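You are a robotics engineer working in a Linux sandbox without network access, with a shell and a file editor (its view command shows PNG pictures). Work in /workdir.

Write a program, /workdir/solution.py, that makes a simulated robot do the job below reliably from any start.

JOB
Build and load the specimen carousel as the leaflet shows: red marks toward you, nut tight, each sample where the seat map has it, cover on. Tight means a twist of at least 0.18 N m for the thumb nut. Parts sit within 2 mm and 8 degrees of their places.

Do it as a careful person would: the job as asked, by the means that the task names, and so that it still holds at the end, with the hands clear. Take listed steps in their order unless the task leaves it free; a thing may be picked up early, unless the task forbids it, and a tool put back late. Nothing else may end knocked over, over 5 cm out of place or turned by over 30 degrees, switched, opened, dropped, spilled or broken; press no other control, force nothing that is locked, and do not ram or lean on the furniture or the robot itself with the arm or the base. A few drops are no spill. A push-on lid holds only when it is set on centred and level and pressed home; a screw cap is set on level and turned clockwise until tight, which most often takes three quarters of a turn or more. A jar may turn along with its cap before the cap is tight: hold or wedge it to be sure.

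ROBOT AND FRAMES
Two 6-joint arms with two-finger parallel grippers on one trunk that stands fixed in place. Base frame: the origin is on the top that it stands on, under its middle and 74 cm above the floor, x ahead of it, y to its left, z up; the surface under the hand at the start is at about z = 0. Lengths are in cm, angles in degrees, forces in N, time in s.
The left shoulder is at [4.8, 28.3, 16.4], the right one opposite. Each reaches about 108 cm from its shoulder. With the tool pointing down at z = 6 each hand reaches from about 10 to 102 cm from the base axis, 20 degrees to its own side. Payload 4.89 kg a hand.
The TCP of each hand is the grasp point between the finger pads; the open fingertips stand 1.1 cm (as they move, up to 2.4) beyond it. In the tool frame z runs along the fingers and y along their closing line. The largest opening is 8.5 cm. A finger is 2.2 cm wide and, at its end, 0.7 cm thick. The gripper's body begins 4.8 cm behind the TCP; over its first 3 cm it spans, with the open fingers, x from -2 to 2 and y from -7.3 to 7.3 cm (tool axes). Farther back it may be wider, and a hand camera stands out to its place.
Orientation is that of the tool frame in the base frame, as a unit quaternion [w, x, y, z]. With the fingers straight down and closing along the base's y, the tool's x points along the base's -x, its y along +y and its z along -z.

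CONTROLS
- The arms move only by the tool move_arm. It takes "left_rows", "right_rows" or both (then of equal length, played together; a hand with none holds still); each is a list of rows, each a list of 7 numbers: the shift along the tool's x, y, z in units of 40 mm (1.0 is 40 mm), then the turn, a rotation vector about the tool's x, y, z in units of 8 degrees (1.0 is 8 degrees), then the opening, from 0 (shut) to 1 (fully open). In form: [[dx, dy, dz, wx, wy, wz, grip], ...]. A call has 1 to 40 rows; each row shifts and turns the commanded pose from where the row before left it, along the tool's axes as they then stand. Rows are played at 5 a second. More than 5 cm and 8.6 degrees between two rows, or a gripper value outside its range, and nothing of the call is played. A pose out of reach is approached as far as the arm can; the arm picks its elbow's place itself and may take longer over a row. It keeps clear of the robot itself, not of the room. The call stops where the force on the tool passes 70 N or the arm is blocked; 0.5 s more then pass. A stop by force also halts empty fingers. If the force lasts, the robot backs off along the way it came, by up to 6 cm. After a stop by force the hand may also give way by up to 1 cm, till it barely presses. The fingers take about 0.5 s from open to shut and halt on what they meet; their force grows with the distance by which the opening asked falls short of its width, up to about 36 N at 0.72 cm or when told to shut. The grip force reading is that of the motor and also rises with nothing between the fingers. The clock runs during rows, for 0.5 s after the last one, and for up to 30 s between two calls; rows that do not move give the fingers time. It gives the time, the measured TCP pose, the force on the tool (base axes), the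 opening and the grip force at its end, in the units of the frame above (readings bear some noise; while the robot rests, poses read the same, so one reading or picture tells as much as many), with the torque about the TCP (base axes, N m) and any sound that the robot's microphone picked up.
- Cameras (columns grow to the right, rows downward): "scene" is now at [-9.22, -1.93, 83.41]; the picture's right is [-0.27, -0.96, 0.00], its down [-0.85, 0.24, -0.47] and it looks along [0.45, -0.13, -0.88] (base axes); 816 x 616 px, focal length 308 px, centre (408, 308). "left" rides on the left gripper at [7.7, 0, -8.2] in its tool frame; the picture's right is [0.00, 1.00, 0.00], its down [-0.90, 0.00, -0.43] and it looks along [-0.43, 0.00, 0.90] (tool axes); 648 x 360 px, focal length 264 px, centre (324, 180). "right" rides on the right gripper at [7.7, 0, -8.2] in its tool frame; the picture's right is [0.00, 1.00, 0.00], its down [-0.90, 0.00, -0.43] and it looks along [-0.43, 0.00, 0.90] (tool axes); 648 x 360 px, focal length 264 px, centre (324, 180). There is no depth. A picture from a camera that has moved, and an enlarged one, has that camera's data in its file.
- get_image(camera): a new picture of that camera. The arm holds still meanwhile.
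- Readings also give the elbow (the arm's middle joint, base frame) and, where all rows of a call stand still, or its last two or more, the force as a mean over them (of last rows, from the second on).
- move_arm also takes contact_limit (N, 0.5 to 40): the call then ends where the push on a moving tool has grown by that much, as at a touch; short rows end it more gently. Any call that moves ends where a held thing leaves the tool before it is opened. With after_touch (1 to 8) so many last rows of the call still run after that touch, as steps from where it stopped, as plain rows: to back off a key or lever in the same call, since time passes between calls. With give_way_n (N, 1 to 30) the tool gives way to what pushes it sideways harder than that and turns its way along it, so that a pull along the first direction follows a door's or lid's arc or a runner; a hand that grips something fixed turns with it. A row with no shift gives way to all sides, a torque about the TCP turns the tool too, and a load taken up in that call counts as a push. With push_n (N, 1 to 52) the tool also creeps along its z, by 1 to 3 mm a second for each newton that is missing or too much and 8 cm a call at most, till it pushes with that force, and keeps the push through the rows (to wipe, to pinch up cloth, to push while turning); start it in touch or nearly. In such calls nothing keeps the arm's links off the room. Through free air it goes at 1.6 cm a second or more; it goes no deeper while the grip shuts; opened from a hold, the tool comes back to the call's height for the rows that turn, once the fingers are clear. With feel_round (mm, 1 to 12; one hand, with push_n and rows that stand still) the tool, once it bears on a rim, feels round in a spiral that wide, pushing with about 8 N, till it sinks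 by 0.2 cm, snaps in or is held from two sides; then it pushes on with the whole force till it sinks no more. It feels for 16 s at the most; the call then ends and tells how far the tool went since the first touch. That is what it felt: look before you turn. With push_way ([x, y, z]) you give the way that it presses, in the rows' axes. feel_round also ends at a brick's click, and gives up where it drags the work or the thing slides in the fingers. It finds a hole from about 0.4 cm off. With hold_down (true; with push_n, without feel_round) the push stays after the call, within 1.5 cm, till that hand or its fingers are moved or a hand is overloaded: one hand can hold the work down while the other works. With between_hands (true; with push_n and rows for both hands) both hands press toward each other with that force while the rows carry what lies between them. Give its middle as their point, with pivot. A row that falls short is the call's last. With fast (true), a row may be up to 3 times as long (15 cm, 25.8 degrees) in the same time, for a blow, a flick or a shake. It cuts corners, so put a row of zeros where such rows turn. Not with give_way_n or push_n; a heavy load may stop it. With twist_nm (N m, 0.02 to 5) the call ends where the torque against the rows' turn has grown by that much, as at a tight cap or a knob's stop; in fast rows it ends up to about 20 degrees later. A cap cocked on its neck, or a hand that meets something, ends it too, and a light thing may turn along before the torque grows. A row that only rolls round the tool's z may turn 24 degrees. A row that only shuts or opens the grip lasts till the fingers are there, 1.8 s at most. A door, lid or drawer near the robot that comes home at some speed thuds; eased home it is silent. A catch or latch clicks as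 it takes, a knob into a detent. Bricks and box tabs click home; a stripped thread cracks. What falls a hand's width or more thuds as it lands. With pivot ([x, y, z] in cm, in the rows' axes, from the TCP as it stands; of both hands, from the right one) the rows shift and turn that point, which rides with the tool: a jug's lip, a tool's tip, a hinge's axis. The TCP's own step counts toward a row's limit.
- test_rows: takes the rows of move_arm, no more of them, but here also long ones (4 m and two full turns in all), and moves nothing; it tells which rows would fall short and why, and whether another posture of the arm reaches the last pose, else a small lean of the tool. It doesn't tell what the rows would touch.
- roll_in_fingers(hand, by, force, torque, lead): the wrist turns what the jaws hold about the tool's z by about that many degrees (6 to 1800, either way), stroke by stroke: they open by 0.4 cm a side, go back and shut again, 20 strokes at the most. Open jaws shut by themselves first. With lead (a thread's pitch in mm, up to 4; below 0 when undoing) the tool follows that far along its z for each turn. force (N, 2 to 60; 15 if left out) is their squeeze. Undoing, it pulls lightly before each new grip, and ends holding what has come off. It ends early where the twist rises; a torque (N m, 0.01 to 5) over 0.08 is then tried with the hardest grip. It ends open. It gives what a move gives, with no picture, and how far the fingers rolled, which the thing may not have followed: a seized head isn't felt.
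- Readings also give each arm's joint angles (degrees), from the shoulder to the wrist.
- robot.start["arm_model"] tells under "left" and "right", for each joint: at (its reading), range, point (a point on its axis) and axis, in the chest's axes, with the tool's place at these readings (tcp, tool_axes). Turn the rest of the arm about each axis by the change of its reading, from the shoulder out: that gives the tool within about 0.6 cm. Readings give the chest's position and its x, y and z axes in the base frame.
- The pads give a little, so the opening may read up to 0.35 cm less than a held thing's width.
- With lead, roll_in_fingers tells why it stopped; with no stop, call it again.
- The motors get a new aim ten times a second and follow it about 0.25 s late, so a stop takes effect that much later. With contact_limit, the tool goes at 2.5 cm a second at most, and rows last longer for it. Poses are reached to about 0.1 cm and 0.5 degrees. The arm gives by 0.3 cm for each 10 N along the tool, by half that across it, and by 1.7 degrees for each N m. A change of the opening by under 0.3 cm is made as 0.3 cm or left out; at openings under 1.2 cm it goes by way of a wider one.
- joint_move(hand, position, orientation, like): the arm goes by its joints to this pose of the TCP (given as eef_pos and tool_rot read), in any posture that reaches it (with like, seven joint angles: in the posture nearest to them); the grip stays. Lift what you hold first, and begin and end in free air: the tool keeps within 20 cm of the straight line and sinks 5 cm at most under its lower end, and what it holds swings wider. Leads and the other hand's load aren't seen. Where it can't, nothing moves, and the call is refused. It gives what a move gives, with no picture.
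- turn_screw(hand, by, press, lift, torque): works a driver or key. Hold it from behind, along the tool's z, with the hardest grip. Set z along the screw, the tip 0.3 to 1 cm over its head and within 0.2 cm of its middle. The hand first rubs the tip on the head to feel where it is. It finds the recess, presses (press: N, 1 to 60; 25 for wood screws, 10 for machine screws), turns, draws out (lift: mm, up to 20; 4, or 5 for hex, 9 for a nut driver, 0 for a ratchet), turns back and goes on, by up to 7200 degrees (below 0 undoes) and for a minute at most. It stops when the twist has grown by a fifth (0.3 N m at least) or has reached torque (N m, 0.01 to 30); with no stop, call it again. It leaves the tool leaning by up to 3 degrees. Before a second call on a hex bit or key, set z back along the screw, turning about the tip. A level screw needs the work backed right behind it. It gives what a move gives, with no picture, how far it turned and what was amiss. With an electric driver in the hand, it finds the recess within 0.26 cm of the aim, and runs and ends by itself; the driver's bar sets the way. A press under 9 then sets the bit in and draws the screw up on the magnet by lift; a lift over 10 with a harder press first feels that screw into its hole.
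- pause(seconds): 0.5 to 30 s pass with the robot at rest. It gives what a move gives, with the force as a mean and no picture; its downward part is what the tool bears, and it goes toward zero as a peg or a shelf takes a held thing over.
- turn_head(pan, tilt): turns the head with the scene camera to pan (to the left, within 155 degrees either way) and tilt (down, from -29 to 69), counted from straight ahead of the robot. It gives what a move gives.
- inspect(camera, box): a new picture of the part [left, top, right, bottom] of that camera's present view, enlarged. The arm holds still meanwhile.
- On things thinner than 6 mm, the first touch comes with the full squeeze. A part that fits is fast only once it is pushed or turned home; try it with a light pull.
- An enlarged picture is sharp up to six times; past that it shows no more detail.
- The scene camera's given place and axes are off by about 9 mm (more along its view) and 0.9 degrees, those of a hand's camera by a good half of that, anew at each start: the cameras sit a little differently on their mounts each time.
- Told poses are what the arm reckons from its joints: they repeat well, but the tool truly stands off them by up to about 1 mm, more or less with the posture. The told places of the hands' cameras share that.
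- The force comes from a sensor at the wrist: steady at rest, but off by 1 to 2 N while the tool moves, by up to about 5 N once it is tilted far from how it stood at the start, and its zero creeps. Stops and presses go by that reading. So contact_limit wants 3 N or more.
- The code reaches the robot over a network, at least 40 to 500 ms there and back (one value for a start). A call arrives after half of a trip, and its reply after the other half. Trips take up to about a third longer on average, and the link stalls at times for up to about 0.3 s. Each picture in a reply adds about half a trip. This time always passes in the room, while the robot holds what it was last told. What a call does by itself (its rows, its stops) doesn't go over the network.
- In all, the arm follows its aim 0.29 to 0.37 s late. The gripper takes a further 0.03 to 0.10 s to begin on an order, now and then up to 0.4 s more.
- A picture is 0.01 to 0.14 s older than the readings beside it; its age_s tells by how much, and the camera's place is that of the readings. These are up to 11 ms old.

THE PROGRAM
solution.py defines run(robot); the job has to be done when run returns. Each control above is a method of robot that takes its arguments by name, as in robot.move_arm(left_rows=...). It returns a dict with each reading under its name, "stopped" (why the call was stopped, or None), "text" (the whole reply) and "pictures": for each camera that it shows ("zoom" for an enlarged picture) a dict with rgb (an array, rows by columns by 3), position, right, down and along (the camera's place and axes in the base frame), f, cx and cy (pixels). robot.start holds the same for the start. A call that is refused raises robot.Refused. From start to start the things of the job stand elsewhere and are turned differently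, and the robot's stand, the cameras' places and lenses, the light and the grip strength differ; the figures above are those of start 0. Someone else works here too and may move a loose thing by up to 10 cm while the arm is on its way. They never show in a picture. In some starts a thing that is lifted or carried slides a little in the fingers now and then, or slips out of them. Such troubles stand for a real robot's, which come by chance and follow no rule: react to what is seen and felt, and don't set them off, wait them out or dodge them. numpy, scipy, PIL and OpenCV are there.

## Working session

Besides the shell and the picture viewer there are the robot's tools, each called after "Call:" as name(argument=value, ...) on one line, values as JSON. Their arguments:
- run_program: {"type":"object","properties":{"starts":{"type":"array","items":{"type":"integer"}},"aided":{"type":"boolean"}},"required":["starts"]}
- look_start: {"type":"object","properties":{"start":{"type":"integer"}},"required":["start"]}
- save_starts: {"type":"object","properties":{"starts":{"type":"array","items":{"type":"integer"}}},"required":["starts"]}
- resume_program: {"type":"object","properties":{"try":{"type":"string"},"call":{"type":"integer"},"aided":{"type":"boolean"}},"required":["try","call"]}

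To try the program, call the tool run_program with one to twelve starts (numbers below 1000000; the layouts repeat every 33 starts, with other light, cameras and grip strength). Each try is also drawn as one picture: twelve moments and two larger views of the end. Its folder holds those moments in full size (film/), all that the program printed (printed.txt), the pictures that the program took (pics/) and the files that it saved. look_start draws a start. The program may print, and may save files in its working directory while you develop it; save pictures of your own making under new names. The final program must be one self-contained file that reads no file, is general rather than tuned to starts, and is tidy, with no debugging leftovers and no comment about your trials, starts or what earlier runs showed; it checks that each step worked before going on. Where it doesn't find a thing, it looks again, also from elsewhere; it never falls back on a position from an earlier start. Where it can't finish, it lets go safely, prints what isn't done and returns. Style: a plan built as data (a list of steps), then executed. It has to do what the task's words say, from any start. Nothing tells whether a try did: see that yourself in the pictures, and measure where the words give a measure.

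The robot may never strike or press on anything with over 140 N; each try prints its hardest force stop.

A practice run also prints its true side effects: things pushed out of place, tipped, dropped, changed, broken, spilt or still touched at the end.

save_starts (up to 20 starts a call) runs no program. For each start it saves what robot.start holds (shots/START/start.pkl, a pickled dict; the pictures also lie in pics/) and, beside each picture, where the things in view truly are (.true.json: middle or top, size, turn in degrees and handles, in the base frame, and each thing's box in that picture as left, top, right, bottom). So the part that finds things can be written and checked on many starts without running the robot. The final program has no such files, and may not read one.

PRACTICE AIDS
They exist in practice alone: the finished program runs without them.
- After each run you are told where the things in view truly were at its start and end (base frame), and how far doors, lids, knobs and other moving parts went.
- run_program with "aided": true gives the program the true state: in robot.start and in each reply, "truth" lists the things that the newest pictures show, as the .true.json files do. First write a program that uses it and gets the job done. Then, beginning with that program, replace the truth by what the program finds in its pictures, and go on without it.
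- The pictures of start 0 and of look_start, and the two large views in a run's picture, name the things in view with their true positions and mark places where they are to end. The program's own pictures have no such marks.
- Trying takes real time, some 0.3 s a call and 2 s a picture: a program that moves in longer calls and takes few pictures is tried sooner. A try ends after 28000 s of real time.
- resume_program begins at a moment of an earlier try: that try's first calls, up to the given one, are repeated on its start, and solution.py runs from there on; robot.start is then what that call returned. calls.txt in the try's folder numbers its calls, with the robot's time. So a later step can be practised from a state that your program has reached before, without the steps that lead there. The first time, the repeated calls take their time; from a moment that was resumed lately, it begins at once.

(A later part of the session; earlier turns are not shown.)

Call:
run_program(starts=[21,22,24,25,26,27,28,29,30,31,32], aided=true)

```text
start 21: the program ran to its end; ended at 53 s after 65 calls; force stops 0; side effects: none; picture: runs/023_start21/film.png
truly, at the start (base frame, cm): stage shuttle middle [12.7, -1.4, 2.8], turned 3.0 degrees; height sleeve middle [41.8, -1.0, 0.6], turned -55.0 degrees; stub turret middle [21.3, -28.4, 1.0], turned -154.0 degrees; garnet sample middle [18.1, 7.4, 1.0], turned -174.0 degrees; alumina sample middle [26.3, -9.5, 1.0], turned 156.0 degrees; malachite sample middle [10.5, 4.7, 1.0], turned 61.0 degrees; sulphur sample middle [42.6, -6.0, 1.0], turned 175.0 degrees; graphite sample middle [19.2, -12.7, 1.0], turned -177.0 degrees; rhodonite sample middle [34.6, -2.5, 1.0], turned 13.0 degrees; azurite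 sample middle [10.9, 16.1, 1.0], turned -58.0 degrees; carnelian sample middle [36.5, 8.0, 1.0], turned 24.0 degrees; fluorite sample middle [3.8, 12.7, 1.0], turned -161.0 degrees; dust cover middle [39.2, 18.5, 2.7], turned -94.0 degrees; thumb nut middle [36.5, -12.9, 0.6], turned -7.0 degrees; leaflet middle [57.4, -9.5, 13.3], turned -90.0 degrees; seat map middle [56.3, 28.8, 12.8], turned -90.0 degrees
truly, at the end (base frame, cm): stage shuttle middle [12.7, -1.4, 2.8], turned 3.0 degrees; height sleeve middle [41.8, -1.0, 0.6], turned -55.0 degrees; stub turret middle [21.3, -28.4, 1.0], turned -154.0 degrees; beam current cup middle [18.2, 30.8, 1.0], turned 43.0 degrees; garnet sample middle [18.1, 7.4, 1.0], turned -174.0 degrees; alumina sample middle [26.3, -9.5, 1.0], turned 156.0 degrees; malachite sample middle [10.5, 4.7, 1.0], turned 61.0 degrees; sulphur sample middle [42.6, -6.0, 1.0], turned 175.0 degrees; graphite sample middle [19.2, -12.7, 1.0], turned -177.0 degrees; rhodonite sample middle [34.6, -2.5, 1.0], turned 13.0 degrees; azurite sample middle [10.9, 16.1, 1.0], turned -58.0 degrees; carnelian sample middle [36.5, 8.0, 1.0], turned 24.0 degrees; fluorite sample middle [3.8, 12.7, 1.0], turned -161.0 degrees; dust cover middle [39.2, 18.5, 2.7], turned -94.0 degrees; thumb nut middle [36.5, -12.9, 0.6], turned -7.0 degrees; stub storage block middle [26.5, 22.0, 0.8], turned -90.0 degrees

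start 22: the program ran to its end; ended at 77 s after 76 calls; force stops 0; side effects: none; picture: runs/023_start22/film.png
truly, at the start (base frame, cm): stage shuttle middle [11.3, -4.4, 2.8], turned 22.0 degrees; height sleeve middle [36.2, -23.6, 0.6], turned -77.0 degrees; stub turret middle [38.8, -5.1, 1.0], turned 96.0 degrees; beam current cup middle [12.6, 5.0, 1.0], turned 10.0 degrees; garnet sample middle [15.2, -19.4, 1.0], turned -143.0 degrees; alumina sample middle [13.0, 19.5, 1.0], turned -166.0 degrees; malachite sample middle [39.7, 25.5, 1.0], turned -67.0 degrees; sulphur sample middle [10.9, 28.6, 1.0], turned 102.0 degrees; graphite sample middle [29.7, -16.9, 1.0], turned -94.0 degrees; azurite sample middle [11.0, 15.1, 1.0], turned -97.0 degrees; carnelian sample middle [27.6, 3.0, 0.9], turned -171.0 degrees; fluorite sample middle [21.2, -10.0, 2.0], turned 167.0 degrees; dust cover middle [40.0, 12.5, 2.7], turned -90.0 degrees; leaflet middle [57.4, -14.5, 13.3], turned -90.0 degrees; leaflet middle [78.6, -4.5, 13.3], turned 90.0 degrees; seat map middle [57.1, 21.3, 12.8], turned -85.0 degrees
truly, at the end (base frame, cm): stage shuttle middle [11.3, -4.4, 2.8], turned 22.0 degrees; height sleeve middle [36.2, -23.6, 0.6], turned -77.0 degrees; stub turret middle [38.8, -5.1, 1.0], turned 96.0 degrees; beam current cup middle [12.6, 5.0, 1.0], turned 10.0 degrees; garnet sample middle [15.2, -19.4, 1.0], turned -143.0 degrees; alumina sample middle [13.0, 19.5, 1.0], turned -166.0 degrees; malachite sample middle [39.7, 25.5, 1.0], turned -67.0 degrees; graphite sample middle [29.7, -16.9, 1.0], turned -94.0 degrees; rhodonite sample middle [26.1, 35.9, 1.0], turned 69.0 degrees; azurite sample middle [11.0, 15.1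, 1.0], turned -97.0 degrees; carnelian sample middle [27.6, 3.0, 0.9], turned -171.0 degrees; fluorite sample middle [21.2, -10.0, 2.0], turned 167.0 degrees; dust cover middle [40.0, 12.5, 2.7], turned -90.0 degrees; thumb nut middle [21.8, -42.3, 0.6], turned 88.0 degrees; stub storage block middle [27.1, 16.1, 0.8], turned -89.0 degrees; leaflet middle [57.4, -14.5, 13.3], turned -90.0 degrees

start 24: the program ran to its end; ended at 88 s after 78 calls; force stops 0; side effects: none; picture: runs/023_start24/film.png
truly, at the start (base frame, cm): stage shuttle middle [41.9, -17.2, 2.8], turned 43.0 degrees; height sleeve middle [16.5, -32.9, 0.6], turned -104.0 degrees; stub turret middle [14.2, -19.9, 1.0], turned -19.0 degrees; beam current cup middle [24.1, -0.3, 2.0], turned -117.0 degrees; garnet sample middle [31.3, 33.0, 1.0], turned 50.0 degrees; alumina sample middle [41.7, -7.6, 1.0], turned -157.0 degrees; malachite sample middle [39.5, 22.1, 1.0], turned 55.0 degrees; sulphur sample middle [23.5, 34.8, 1.0], turned 164.0 degrees; graphite sample middle [17.1, 2.0, 1.0], turned 179.0 degrees; rhodonite sample middle [18.2, 15.0, 1.0], turned -70.0 degrees; azurite sample middle [45.5, 30.0, 1.0], turned 63.0 degrees; fluorite sample middle [35.0, -6.8, 0.9], turned -159.0 degrees; dust cover middle [38.8, 12.2, 2.7], turned -91.0 degrees; thumb nut middle [26.9, -23.2, 0.6], turned -67.0 degrees; seat map middle [58.0, 21.4, 12.8], turned -89.0 degrees; leaflet middle [57.4, -14.5, 13.3], turned -90.0 degrees
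truly, at the end (base frame, cm): stage shuttle middle [41.9, -17.2, 2.8], turned 43.0 degrees; height sleeve middle [16.5, -32.9, 0.6], turned -104.0 degrees; stub turret middle [14.2, -19.9, 1.0], turned -19.0 degrees; beam current cup middle [24.1, -0.3, 2.0], turned -117.0 degrees; garnet sample middle [31.3, 33.0, 1.0], turned 50.0 degrees; alumina sample middle [41.7, -7.6, 1.0], turned -157.0 degrees; malachite sample middle [39.5, 22.1, 1.0], turned 55.0 degrees; sulphur sample middle [23.5, 34.8, 1.0], turned 164.0 degrees; graphite sample middle [17.1, 2.0, 1.0], turned 179.0 degrees; rhodonite sample middle [18.2, 15.0, 1.0], turned -70.0 degrees; azurite sample middle [45.5, 30.0, 1.0], turned 63.0 degrees; carnelian sample middle [17.6, 25.5, 1.0], turned 0.0 degrees; fluorite sample middle [35.0, -6.8, 0.9], turned -159.0 degrees; dust cover middle [38.8, 12.2, 2.7], turned -91.0 degrees; thumb nut middle [26.9, -23.2, 0.6], turned -67.0 degrees; leaflet middle [57.4, -14.5, 13.3], turned -90.0 degrees

start 25: the program ran to its end; ended at 58 s after 63 calls; force stops 0; side effects: none; picture: runs/023_start25/film.png
truly, at the start (base frame, cm): stage shuttle middle [11.5, -8.3, 2.8], turned -179.0 degrees; height sleeve middle [32.8, -22.6, 0.6], turned 113.0 degrees; stub turret middle [29.9, -35.4, 1.0], turned 101.0 degrees; beam current cup middle [9.1, 0.2, 1.0], turned -63.0 degrees; garnet sample middle [31.5, 8.6, 1.0], turned 4.0 degrees; alumina sample middle [30.4, -12.9, 1.0], turned 5.0 degrees; malachite sample middle [29.6, 2.4, 1.0], turned 72.0 degrees; sulphur sample middle [31.5, 33.7, 1.0], turned -22.0 degrees; graphite sample middle [38.8, -15.4, 1.0], turned -39.0 degrees; rhodonite sample middle [35.3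, -8.0, 1.0], turned -36.0 degrees; azurite sample middle [21.4, -19.3, 1.0], turned 125.0 degrees; carnelian sample middle [10.4, 7.7, 1.0], turned 137.0 degrees; dust cover middle [36.0, 21.5, 2.7], turned -180.0 degrees; thumb nut middle [33.3, -3.2, 0.6], turned -122.0 degrees; leaflet middle [52.4, -19.5, 13.3], turned -90.0 degrees; leaflet middle [73.6, -9.5, 13.3], turned 90.0 degrees
truly, at the end (base frame, cm): stage shuttle middle [11.5, -8.3, 2.8], turned -179.0 degrees; height sleeve middle [32.8, -22.6, 0.6], turned 113.0 degrees; stub turret middle [29.9, -35.4, 1.0], turned 101.0 degrees; beam current cup middle [9.1, 0.2, 1.0], turned -63.0 degrees; garnet sample middle [31.5, 8.6, 1.0], turned 4.0 degrees; alumina sample middle [30.4, -12.9, 1.0], turned 5.0 degrees; malachite sample middle [29.6, 2.4, 1.0], turned 72.0 degrees; graphite sample middle [38.8, -15.4, 1.0], turned -39.0 degrees; rhodonite sample middle [35.3, -8.0, 1.0], turned -36.0 degrees; azurite sample middle [21.4, -19.3, 1.0], turned 125.0 degrees; carnelian sample middle [10.4, 7.7, 1.0], turned 137.0 degrees; fluorite sample middle [13.3, 29.4, 1.0], turned -109.0 degrees; dust cover middle [36.0, 21.5, 2.7], turned -180.0 degrees; thumb nut middle [33.3, -3.2, 0.6], turned -122.0 degrees; leaflet middle [52.4, -19.5, 13.3], turned -90.0 degrees; stub storage block middle [21.5, 12.0, 0.8], turned -90.0 degrees

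start 26: the program ran to its end; ended at 95 s after 76 calls; force stops 0; side effects: none; picture: runs/023_start26/film.png
truly, at the start (base frame, cm): stage shuttle middle [33.1, -17.0, 2.8], turned -1.0 degrees; height sleeve middle [38.2, -25.9, 0.6], turned -149.0 degrees; beam current cup middle [36.8, -5.3, 1.0], turned 161.0 degrees; garnet sample middle [12.7, 21.3, 1.0], turned 155.0 degrees; alumina sample middle [42.6, -10.3, 1.0], turned 41.0 degrees; malachite sample middle [15.3, -9.6, 1.0], turned 106.0 degrees; sulphur sample middle [23.0, -17.1, 1.0], turned 155.0 degrees; graphite sample middle [23.7, -22.1, 1.0], turned 141.0 degrees; rhodonite sample middle [34.3, 23.5, 1.0], turned -18.0 degrees; azurite sample middle [38.9, 19.7, 1.0], turned -112.0 degrees; carnelian sample middle [21.3, -4.7, 2.0], turned -93.0 degrees; fluorite sample middle [18.4, 8.9, 1.0], turned 97.0 degrees; dust cover middle [40.6, 10.1, 2.7], turned 94.0 degrees; thumb nut middle [12.1, -4.7, 0.6], turned -112.0 degrees; leaflet middle [56.1, -20.6, 13.3], turned -90.0 degrees; seat map middle [58.1, 21.1, 12.8], turned -93.0 degrees
truly, at the end (base frame, cm): stage shuttle middle [33.1, -17.0, 2.8], turned -1.0 degrees; height sleeve middle [38.2, -25.9, 0.6], turned -149.0 degrees; stub turret middle [20.6, -32.9, 1.0], turned -172.0 degrees; beam current cup middle [36.8, -5.3, 1.0], turned 161.0 degrees; garnet sample middle [12.7, 21.3, 1.0], turned 155.0 degrees; alumina sample middle [42.6, -10.3, 1.0], turned 41.0 degrees; malachite sample middle [15.3, -9.6, 1.0], turned 106.0 degrees; sulphur sample middle [23.0, -17.1, 1.0], turned 155.0 degrees; graphite sample middle [23.7, -22.1, 1.0], turned 141.0 degrees; rhodonite sample middle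 [34.3, 23.5, 1.0], turned -18.0 degrees; azurite sample middle [38.9, 19.7, 1.0], turned -112.0 degrees; carnelian sample middle [21.3, -4.7, 2.0], turned -93.0 degrees; fluorite sample middle [18.4, 8.9, 1.0], turned 97.0 degrees; dust cover middle [40.6, 10.1, 2.7], turned 94.0 degrees; thumb nut middle [12.1, -4.7, 0.6], turned -112.0 degrees; stub storage block middle [26.5, 12.0, 0.8], turned -90.0 degrees

start 27: the program ran to its end; ended at 60 s after 64 calls; force stops 0; side effects: none; picture: runs/023_start27/film.png
truly, at the start (base frame, cm): stage shuttle middle [36.1, -22.8, 2.8], turned 97.0 degrees; height sleeve middle [14.5, -7.3, 0.6], turned -142.0 degrees; stub turret middle [23.6, -36.8, 1.0], turned -113.0 degrees; beam current cup middle [44.1, -6.2, 1.0], turned 28.0 degrees; garnet sample middle [39.3, 27.6, 1.0], turned -136.0 degrees; alumina sample middle [17.6, -17.1, 1.0], turned 76.0 degrees; malachite sample middle [29.5, 34.2, 1.0], turned -115.0 degrees; sulphur sample middle [43.5, 28.9, 1.0], turned -81.0 degrees; graphite sample middle [41.0, -14.0, 1.0], turned 168.0 degrees; rhodonite sample middle [12.9, 1.9, 1.0], turned -176.0 degrees; azurite sample middle [23.9, 32.5, 1.0], turned -102.0 degrees; carnelian sample middle [17.7, 9.0, 1.0], turned -52.0 degrees; fluorite sample middle [6.1, 16.3, 1.0], turned -163.0 degrees; dust cover middle [40.0, 12.5, 2.7], turned -90.0 degrees; thumb nut middle [38.7, -4.2, 0.6], turned 168.0 degrees; leaflet middle [57.4, -14.5, 13.3], turned -90.0 degrees
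truly, at the end (base frame, cm): stage shuttle middle [36.1, -22.8, 2.8], turned 97.0 degrees; height sleeve middle [14.5, -7.3, 0.6], turned -142.0 degrees; stub turret middle [23.6, -36.8, 1.0], turned -113.0 degrees; beam current cup middle [44.1, -6.2, 1.0], turned 28.0 degrees; garnet sample middle [39.3, 27.6, 1.0], turned -136.0 degrees; alumina sample middle [17.6, -17.1, 1.0], turned 76.0 degrees; malachite sample middle [29.5, 34.2, 1.0], turned -115.0 degrees; sulphur sample middle [43.5, 28.9, 1.0], turned -81.0 degrees; graphite sample middle [41.0, -14.0, 1.0], turned 168.0 degrees; rhodonite sample middle [12.9, 1.9, 1.0], turned -176.0 degrees; azurite sample middle [23.9, 32.5, 1.0], turned -102.0 degrees; carnelian sample middle [17.7, 9.0, 1.0], turned -52.0 degrees; fluorite sample middle [6.1, 16.3, 1.0], turned -163.0 degrees; dust cover middle [40.0, 12.5, 2.7], turned -90.0 degrees; thumb nut middle [38.7, -4.2, 0.6], turned 168.0 degrees; stub storage block middle [26.5, 17.0, 0.8], turned -90.0 degrees

start 28: the program ran to its end; ended at 68 s after 68 calls; force stops 0; side effects: none; picture: runs/023_start28/film.png
truly, at the start (base frame, cm): stage shuttle middle [38.3, -4.8, 2.8], turned -90.0 degrees; height sleeve middle [17.0, -27.5, 0.6], turned 146.0 degrees; stub turret middle [30.7, -32.5, 1.0], turned -179.0 degrees; beam current cup middle [16.0, -16.7, 1.0], turned -154.0 degrees; garnet sample middle [20.5, 31.1, 1.0], turned -71.0 degrees; alumina sample middle [36.7, -20.0, 1.0], turned 141.0 degrees; malachite sample middle [31.7, 29.2, 1.0], turned -71.0 degrees; sulphur sample middle [22.7, 21.2, 1.9], turned 158.0 degrees; graphite sample middle [4.0, 18.7, 1.0], turned -137.0 degrees; rhodonite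 sample middle [26.5, -2.5, 1.0], turned -30.0 degrees; azurite sample middle [32.0, -15.7, 1.0], turned -29.0 degrees; carnelian sample middle [32.7, 24.8, 1.0], turned 101.0 degrees; fluorite sample middle [30.3, -6.4, 1.0], turned 167.0 degrees; dust cover middle [35.0, 7.5, 2.7], turned -90.0 degrees; thumb nut middle [12.1, -8.1, 0.6], turned -75.0 degrees; leaflet middle [52.4, -19.5, 13.3], turned -90.0 degrees
truly, at the end (base frame, cm): stage shuttle middle [38.3, -4.8, 2.8], turned -90.0 degrees; height sleeve middle [17.0, -27.5, 0.6], turned 146.0 degrees; stub turret middle [30.7, -32.5, 1.0], turned -179.0 degrees; beam current cup middle [16.0, -16.7, 1.0], turned -154.0 degrees; garnet sample middle [20.5, 31.1, 1.0], turned -71.0 degrees; alumina sample middle [36.7, -20.0, 1.0], turned 141.0 degrees; sulphur sample middle [22.7, 21.2, 1.9], turned 158.0 degrees; graphite sample middle [4.0, 18.7, 1.0], turned -137.0 degrees; rhodonite sample middle [26.5, -2.5, 1.0], turned -30.0 degrees; azurite sample middle [32.0, -15.7, 1.0], turned -29.0 degrees; fluorite sample middle [30.3, -6.4, 1.0], turned 167.0 degrees; dust cover middle [35.0, 7.5, 2.7], turned -90.0 degrees; thumb nut middle [12.1, -8.1, 0.6], turned -75.0 degrees; stub storage block middle [20.9, 12.1, 0.8], turned -87.0 degrees; leaflet middle [52.4, -19.5, 13.3], turned -90.0 degrees; seat map middle [52.6, 17.1, 12.8], turned -90.0 degrees

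start 29: the program ran to its end; ended at 64 s after 68 calls; force stops 0; side effects: none; picture: runs/023_start29/film.png
truly, at the start (base frame, cm): stage shuttle middle [15.5, -22.0, 2.8], turned 35.0 degrees; height sleeve middle [31.2, -30.8, 0.6], turned 44.0 degrees; stub turret middle [25.0, -43.3, 1.0], turned -65.0 degrees; beam current cup middle [21.0, 32.5, 1.0], turned 149.0 degrees; garnet sample middle [11.9, 15.8, 1.0], turned 6.0 degrees; alumina sample middle [11.1, -12.9, 1.0], turned -116.0 degrees; malachite sample middle [32.5, 21.3, 1.0], turned -69.0 degrees; sulphur sample middle [34.9, -15.6, 1.0], turned -110.0 degrees; graphite sample middle [22.0, -20.7, 0.9], turned 148.0 degrees; rhodonite sample middle [12.7, -5.5, 1.0], turned 18.0 degrees; azurite sample middle [31.7, -9.9, 1.0], turned 31.0 degrees; carnelian sample middle [27.3, 27.6, 1.0], turned 120.0 degrees; fluorite sample middle [38.4, -9.3, 1.0], turned 76.0 degrees; dust cover middle [34.2, 6.0, 2.7], turned -92.0 degrees; thumb nut middle [27.3, -25.2, 0.6], turned -170.0 degrees; leaflet middle [52.4, -19.5, 13.3], turned -90.0 degrees
truly, at the end (base frame, cm): stage shuttle middle [15.5, -22.0, 2.8], turned 35.0 degrees; height sleeve middle [31.2, -30.8, 0.6], turned 44.0 degrees; stub turret middle [25.0, -43.3, 1.0], turned -65.0 degrees; beam current cup middle [21.0, 32.5, 1.0], turned 149.0 degrees; alumina sample middle [11.1, -12.9, 1.0], turned -116.0 degrees; malachite sample middle [32.5, 21.3, 1.0], turned -69.0 degrees; sulphur sample middle [34.9, -15.6, 1.0], turned -110.0 degrees; graphite sample middle [22.0, -20.7, 0.9], turned 148.0 degrees; rhodonite sample middle [12.7, -5.5, 1.0], turned 18.0 degrees; azurite sample middle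 [31.7, -9.9, 1.0], turned 31.0 degrees; carnelian sample middle [27.3, 27.6, 1.0], turned 120.0 degrees; fluorite sample middle [38.4, -9.3, 1.0], turned 76.0 degrees; dust cover middle [34.2, 6.0, 2.7], turned -92.0 degrees; thumb nut middle [27.3, -25.2, 0.6], turned -170.0 degrees; leaflet middle [52.4, -19.5, 13.3], turned -90.0 degrees; stub storage block middle [21.5, 12.0, 0.8], turned -90.0 degrees

start 30: the program ran to its end; ended at 83 s after 78 calls; force stops 0; side effects: none; picture: runs/023_start30/film.png
truly, at the start (base frame, cm): stage shuttle middle [23.3, -22.1, 2.8], turned 165.0 degrees; height sleeve middle [35.1, -17.0, 0.6], turned -117.0 degrees; stub turret middle [23.0, -40.4, 1.0], turned 13.0 degrees; beam current cup middle [38.2, 18.3, 1.0], turned 132.0 degrees; garnet sample middle [29.9, -10.0, 1.0], turned 52.0 degrees; alumina sample middle [30.5, -2.4, 1.0], turned -140.0 degrees; malachite sample middle [11.2, -0.9, 1.0], turned 180.0 degrees; sulphur sample middle [25.2, 22.0, 1.9], turned -38.0 degrees; graphite sample middle [21.1, -15.5, 2.0], turned -39.0 degrees; rhodonite sample middle [13.2, 10.5, 1.0], turned 137.0 degrees; azurite sample middle [8.1, -14.5, 1.0], turned -56.0 degrees; carnelian sample middle [9.4, -9.0, 1.0], turned 89.0 degrees; fluorite sample middle [34.8, -7.9, 1.0], turned 180.0 degrees; dust cover middle [35.0, 7.5, 2.7], turned -90.0 degrees; thumb nut middle [33.7, -22.9, 0.6], turned -133.0 degrees; seat map middle [52.3, 20.2, 12.8], turned -92.0 degrees
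truly, at the end (base frame, cm): stage shuttle middle [23.3, -22.1, 2.8], turned 165.0 degrees; height sleeve middle [35.1, -17.0, 0.6], turned -117.0 degrees; stub turret middle [23.0, -40.4, 1.0], turned 13.0 degrees; beam current cup middle [38.2, 18.3, 1.0], turned 132.0 degrees; garnet sample middle [29.9, -10.0, 1.0], turned 52.0 degrees; alumina sample middle [30.5, -2.4, 1.0], turned -140.0 degrees; malachite sample middle [11.2, -0.9, 1.0], turned 180.0 degrees; sulphur sample middle [25.2, 22.0, 1.9], turned -38.0 degrees; graphite sample middle [21.1, -15.5, 2.0], turned -39.0 degrees; rhodonite sample middle [13.2, 10.5, 1.0], turned 137.0 degrees; azurite sample middle [8.1, -14.5, 1.0], turned -56.0 degrees; carnelian sample middle [9.4, -9.0, 1.0], turned 89.0 degrees; fluorite sample middle [34.8, -7.9, 1.0], turned 180.0 degrees; dust cover middle [35.0, 7.5, 2.7], turned -90.0 degrees; thumb nut middle [33.7, -22.9, 0.6], turned -133.0 degrees; stub storage block middle [21.9, 13.3, 0.8], turned -96.0 degrees

start 31: the program ran to its end; ended at 69 s after 78 calls; force stops 0; side effects: none; picture: runs/023_start31/film.png
truly, at the start (base frame, cm): stage shuttle middle [36.7, -0.6, 2.8], turned 29.0 degrees; height sleeve middle [16.4, -1.7, 0.6], turned 40.0 degrees; stub turret middle [21.5, -24.0, 1.0], turned 91.0 degrees; beam current cup middle [44.7, 25.4, 1.0], turned -151.0 degrees; garnet sample middle [19.3, 11.0, 1.0], turned -77.0 degrees; alumina sample middle [36.7, -7.2, 1.0], turned 23.0 degrees; malachite sample middle [32.7, 31.6, 1.0], turned -68.0 degrees; graphite sample middle [18.5, 6.0, 1.0], turned 103.0 degrees; rhodonite sample middle [16.6, -9.0, 0.9], turned -150.0 degrees; azurite sample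 middle [29.0, -5.8, 2.0], turned 71.0 degrees; carnelian sample middle [39.4, 24.4, 1.0], turned 139.0 degrees; fluorite sample middle [18.3, 21.8, 1.0], turned -63.0 degrees; dust cover middle [40.0, 12.5, 2.7], turned -90.0 degrees; thumb nut middle [33.4, -16.9, 0.6], turned -39.0 degrees; seat map middle [56.4, 17.3, 12.8], turned -91.0 degrees; leaflet middle [54.4, -18.4, 13.3], turned -89.0 degrees
truly, at the end (base frame, cm): stage shuttle middle [36.7, -0.6, 2.8], turned 29.0 degrees; height sleeve middle [16.4, -1.7, 0.6], turned 40.0 degrees; stub turret middle [21.5, -24.0, 1.0], turned 91.0 degrees; beam current cup middle [44.7, 25.4, 1.0], turned -151.0 degrees; garnet sample middle [19.3, 11.0, 1.0], turned -77.0 degrees; alumina sample middle [36.7, -7.2, 1.0], turned 23.0 degrees; malachite sample middle [32.7, 31.6, 1.0], turned -68.0 degrees; sulphur sample middle [14.9, 33.4, 1.0], turned 44.0 degrees; graphite sample middle [18.5, 6.0, 1.0], turned 103.0 degrees; rhodonite sample middle [16.6, -9.0, 0.9], turned -150.0 degrees; azurite sample middle [29.0, -5.8, 2.0], turned 71.0 degrees; carnelian sample middle [39.4, 24.4, 1.0], turned 139.0 degrees; fluorite sample middle [18.3, 21.8, 1.0], turned -63.0 degrees; dust cover middle [40.0, 12.5, 2.7], turned -90.0 degrees; thumb nut middle [33.4, -16.9, 0.6], turned -39.0 degrees; stub storage block middle [26.5, 17.0, 0.8], turned -90.0 degrees

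start 32: the program ran to its end; ended at 88 s after 75 calls; force stops 0; side effects: none; picture: runs/023_start32/film.png
truly, at the start (base frame, cm): stage shuttle middle [35.9, -0.2, 2.8], turned -80.0 degrees; height sleeve middle [39.9, -15.7, 0.6], turned 106.0 degrees; stub turret middle [27.0, -33.1, 1.0], turned -154.0 degrees; beam current cup middle [44.5, -14.9, 1.0], turned -78.0 degrees; garnet sample middle [20.2, -14.2, 1.0], turned 97.0 degrees; alumina sample middle [28.4, 32.5, 1.0], turned 10.0 degrees; malachite sample middle [14.6, 22.7, 1.0], turned -13.0 degrees; sulphur sample middle [16.5, -3.0, 1.0], turned -58.0 degrees; graphite sample middle [43.3, -5.1, 1.0], turned -146.0 degrees; rhodonite sample middle [20.4, 10.0, 1.9], turned -25.0 degrees; azurite sample middle [9.8, -9.8, 1.0], turned -37.0 degrees; carnelian sample middle [8.7, 21.4, 1.0], turned 10.0 degrees; fluorite sample middle [10.4, 2.7, 1.0], turned 88.0 degrees; dust cover middle [38.8, 16.6, 2.7], turned -6.0 degrees; thumb nut middle [40.8, -20.8, 0.6], turned 153.0 degrees; leaflet middle [57.3, -15.7, 13.3], turned -89.0 degrees
truly, at the end (base frame, cm): stage shuttle middle [35.9, -0.2, 2.8], turned -80.0 degrees; height sleeve middle [39.9, -15.7, 0.6], turned 106.0 degrees; stub turret middle [27.0, -33.1, 1.0], turned -154.0 degrees; beam current cup middle [44.5, -14.9, 1.0], turned -78.0 degrees; garnet sample middle [20.2, -14.2, 1.0], turned 97.0 degrees; malachite sample middle [14.6, 22.7, 1.0], turned -13.0 degrees; sulphur sample middle [16.5, -3.0, 1.0], turned -58.0 degrees; graphite sample middle [43.3, -5.1, 1.0], turned -146.0 degrees; rhodonite sample middle [20.4, 10.0, 1.9], turned -25.0 degrees; azurite sample middle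 [9.8, -9.8, 1.0], turned -37.0 degrees; carnelian sample middle [8.7, 21.4, 1.0], turned 10.0 degrees; fluorite sample middle [10.4, 2.7, 1.0], turned 88.0 degrees; dust cover middle [38.8, 16.6, 2.7], turned -6.0 degrees; thumb nut middle [40.8, -20.8, 0.6], turned 153.0 degrees; stub storage block middle [24.0, 15.3, 0.8], turned -93.0 degrees; seat map middle [57.5, 19.6, 12.8], turned -91.0 degrees
```

```bash
cd /workdir && ls && ls src dev && wc -l src/*.py
```

```text
dev
pics
runs
shots
solution.py
src
start0
dev:
__pycache__
aid.py
build.py
bundle.py
dbg.py
dims.pkl
exp1.py
fake.py
m1.py
m2.py
m3.py
m4.py
mont.py
sol.py
t1.py
t2.py
t3.py
t4.py
t5.py
t6.py
t7.py
t8.py
xlib.py

src:
00_head.py
10_geom.py
20_shapes.py
30_view.py
40_arm.py
45_route.py
50_hand.py
55_cell.py
60_grips.py
65_plan_view.py
75_survey.py
   11 src/00_head.py
  185 src/10_geom.py
  176 src/20_shapes.py
  170 src/30_view.py
  129 src/40_arm.py
   85 src/45_route.py
   96 src/50_hand.py
  106 src/55_cell.py
   38 src/60_grips.py
  104 src/65_plan_view.py
   65 src/75_survey.py
 1165 total
```

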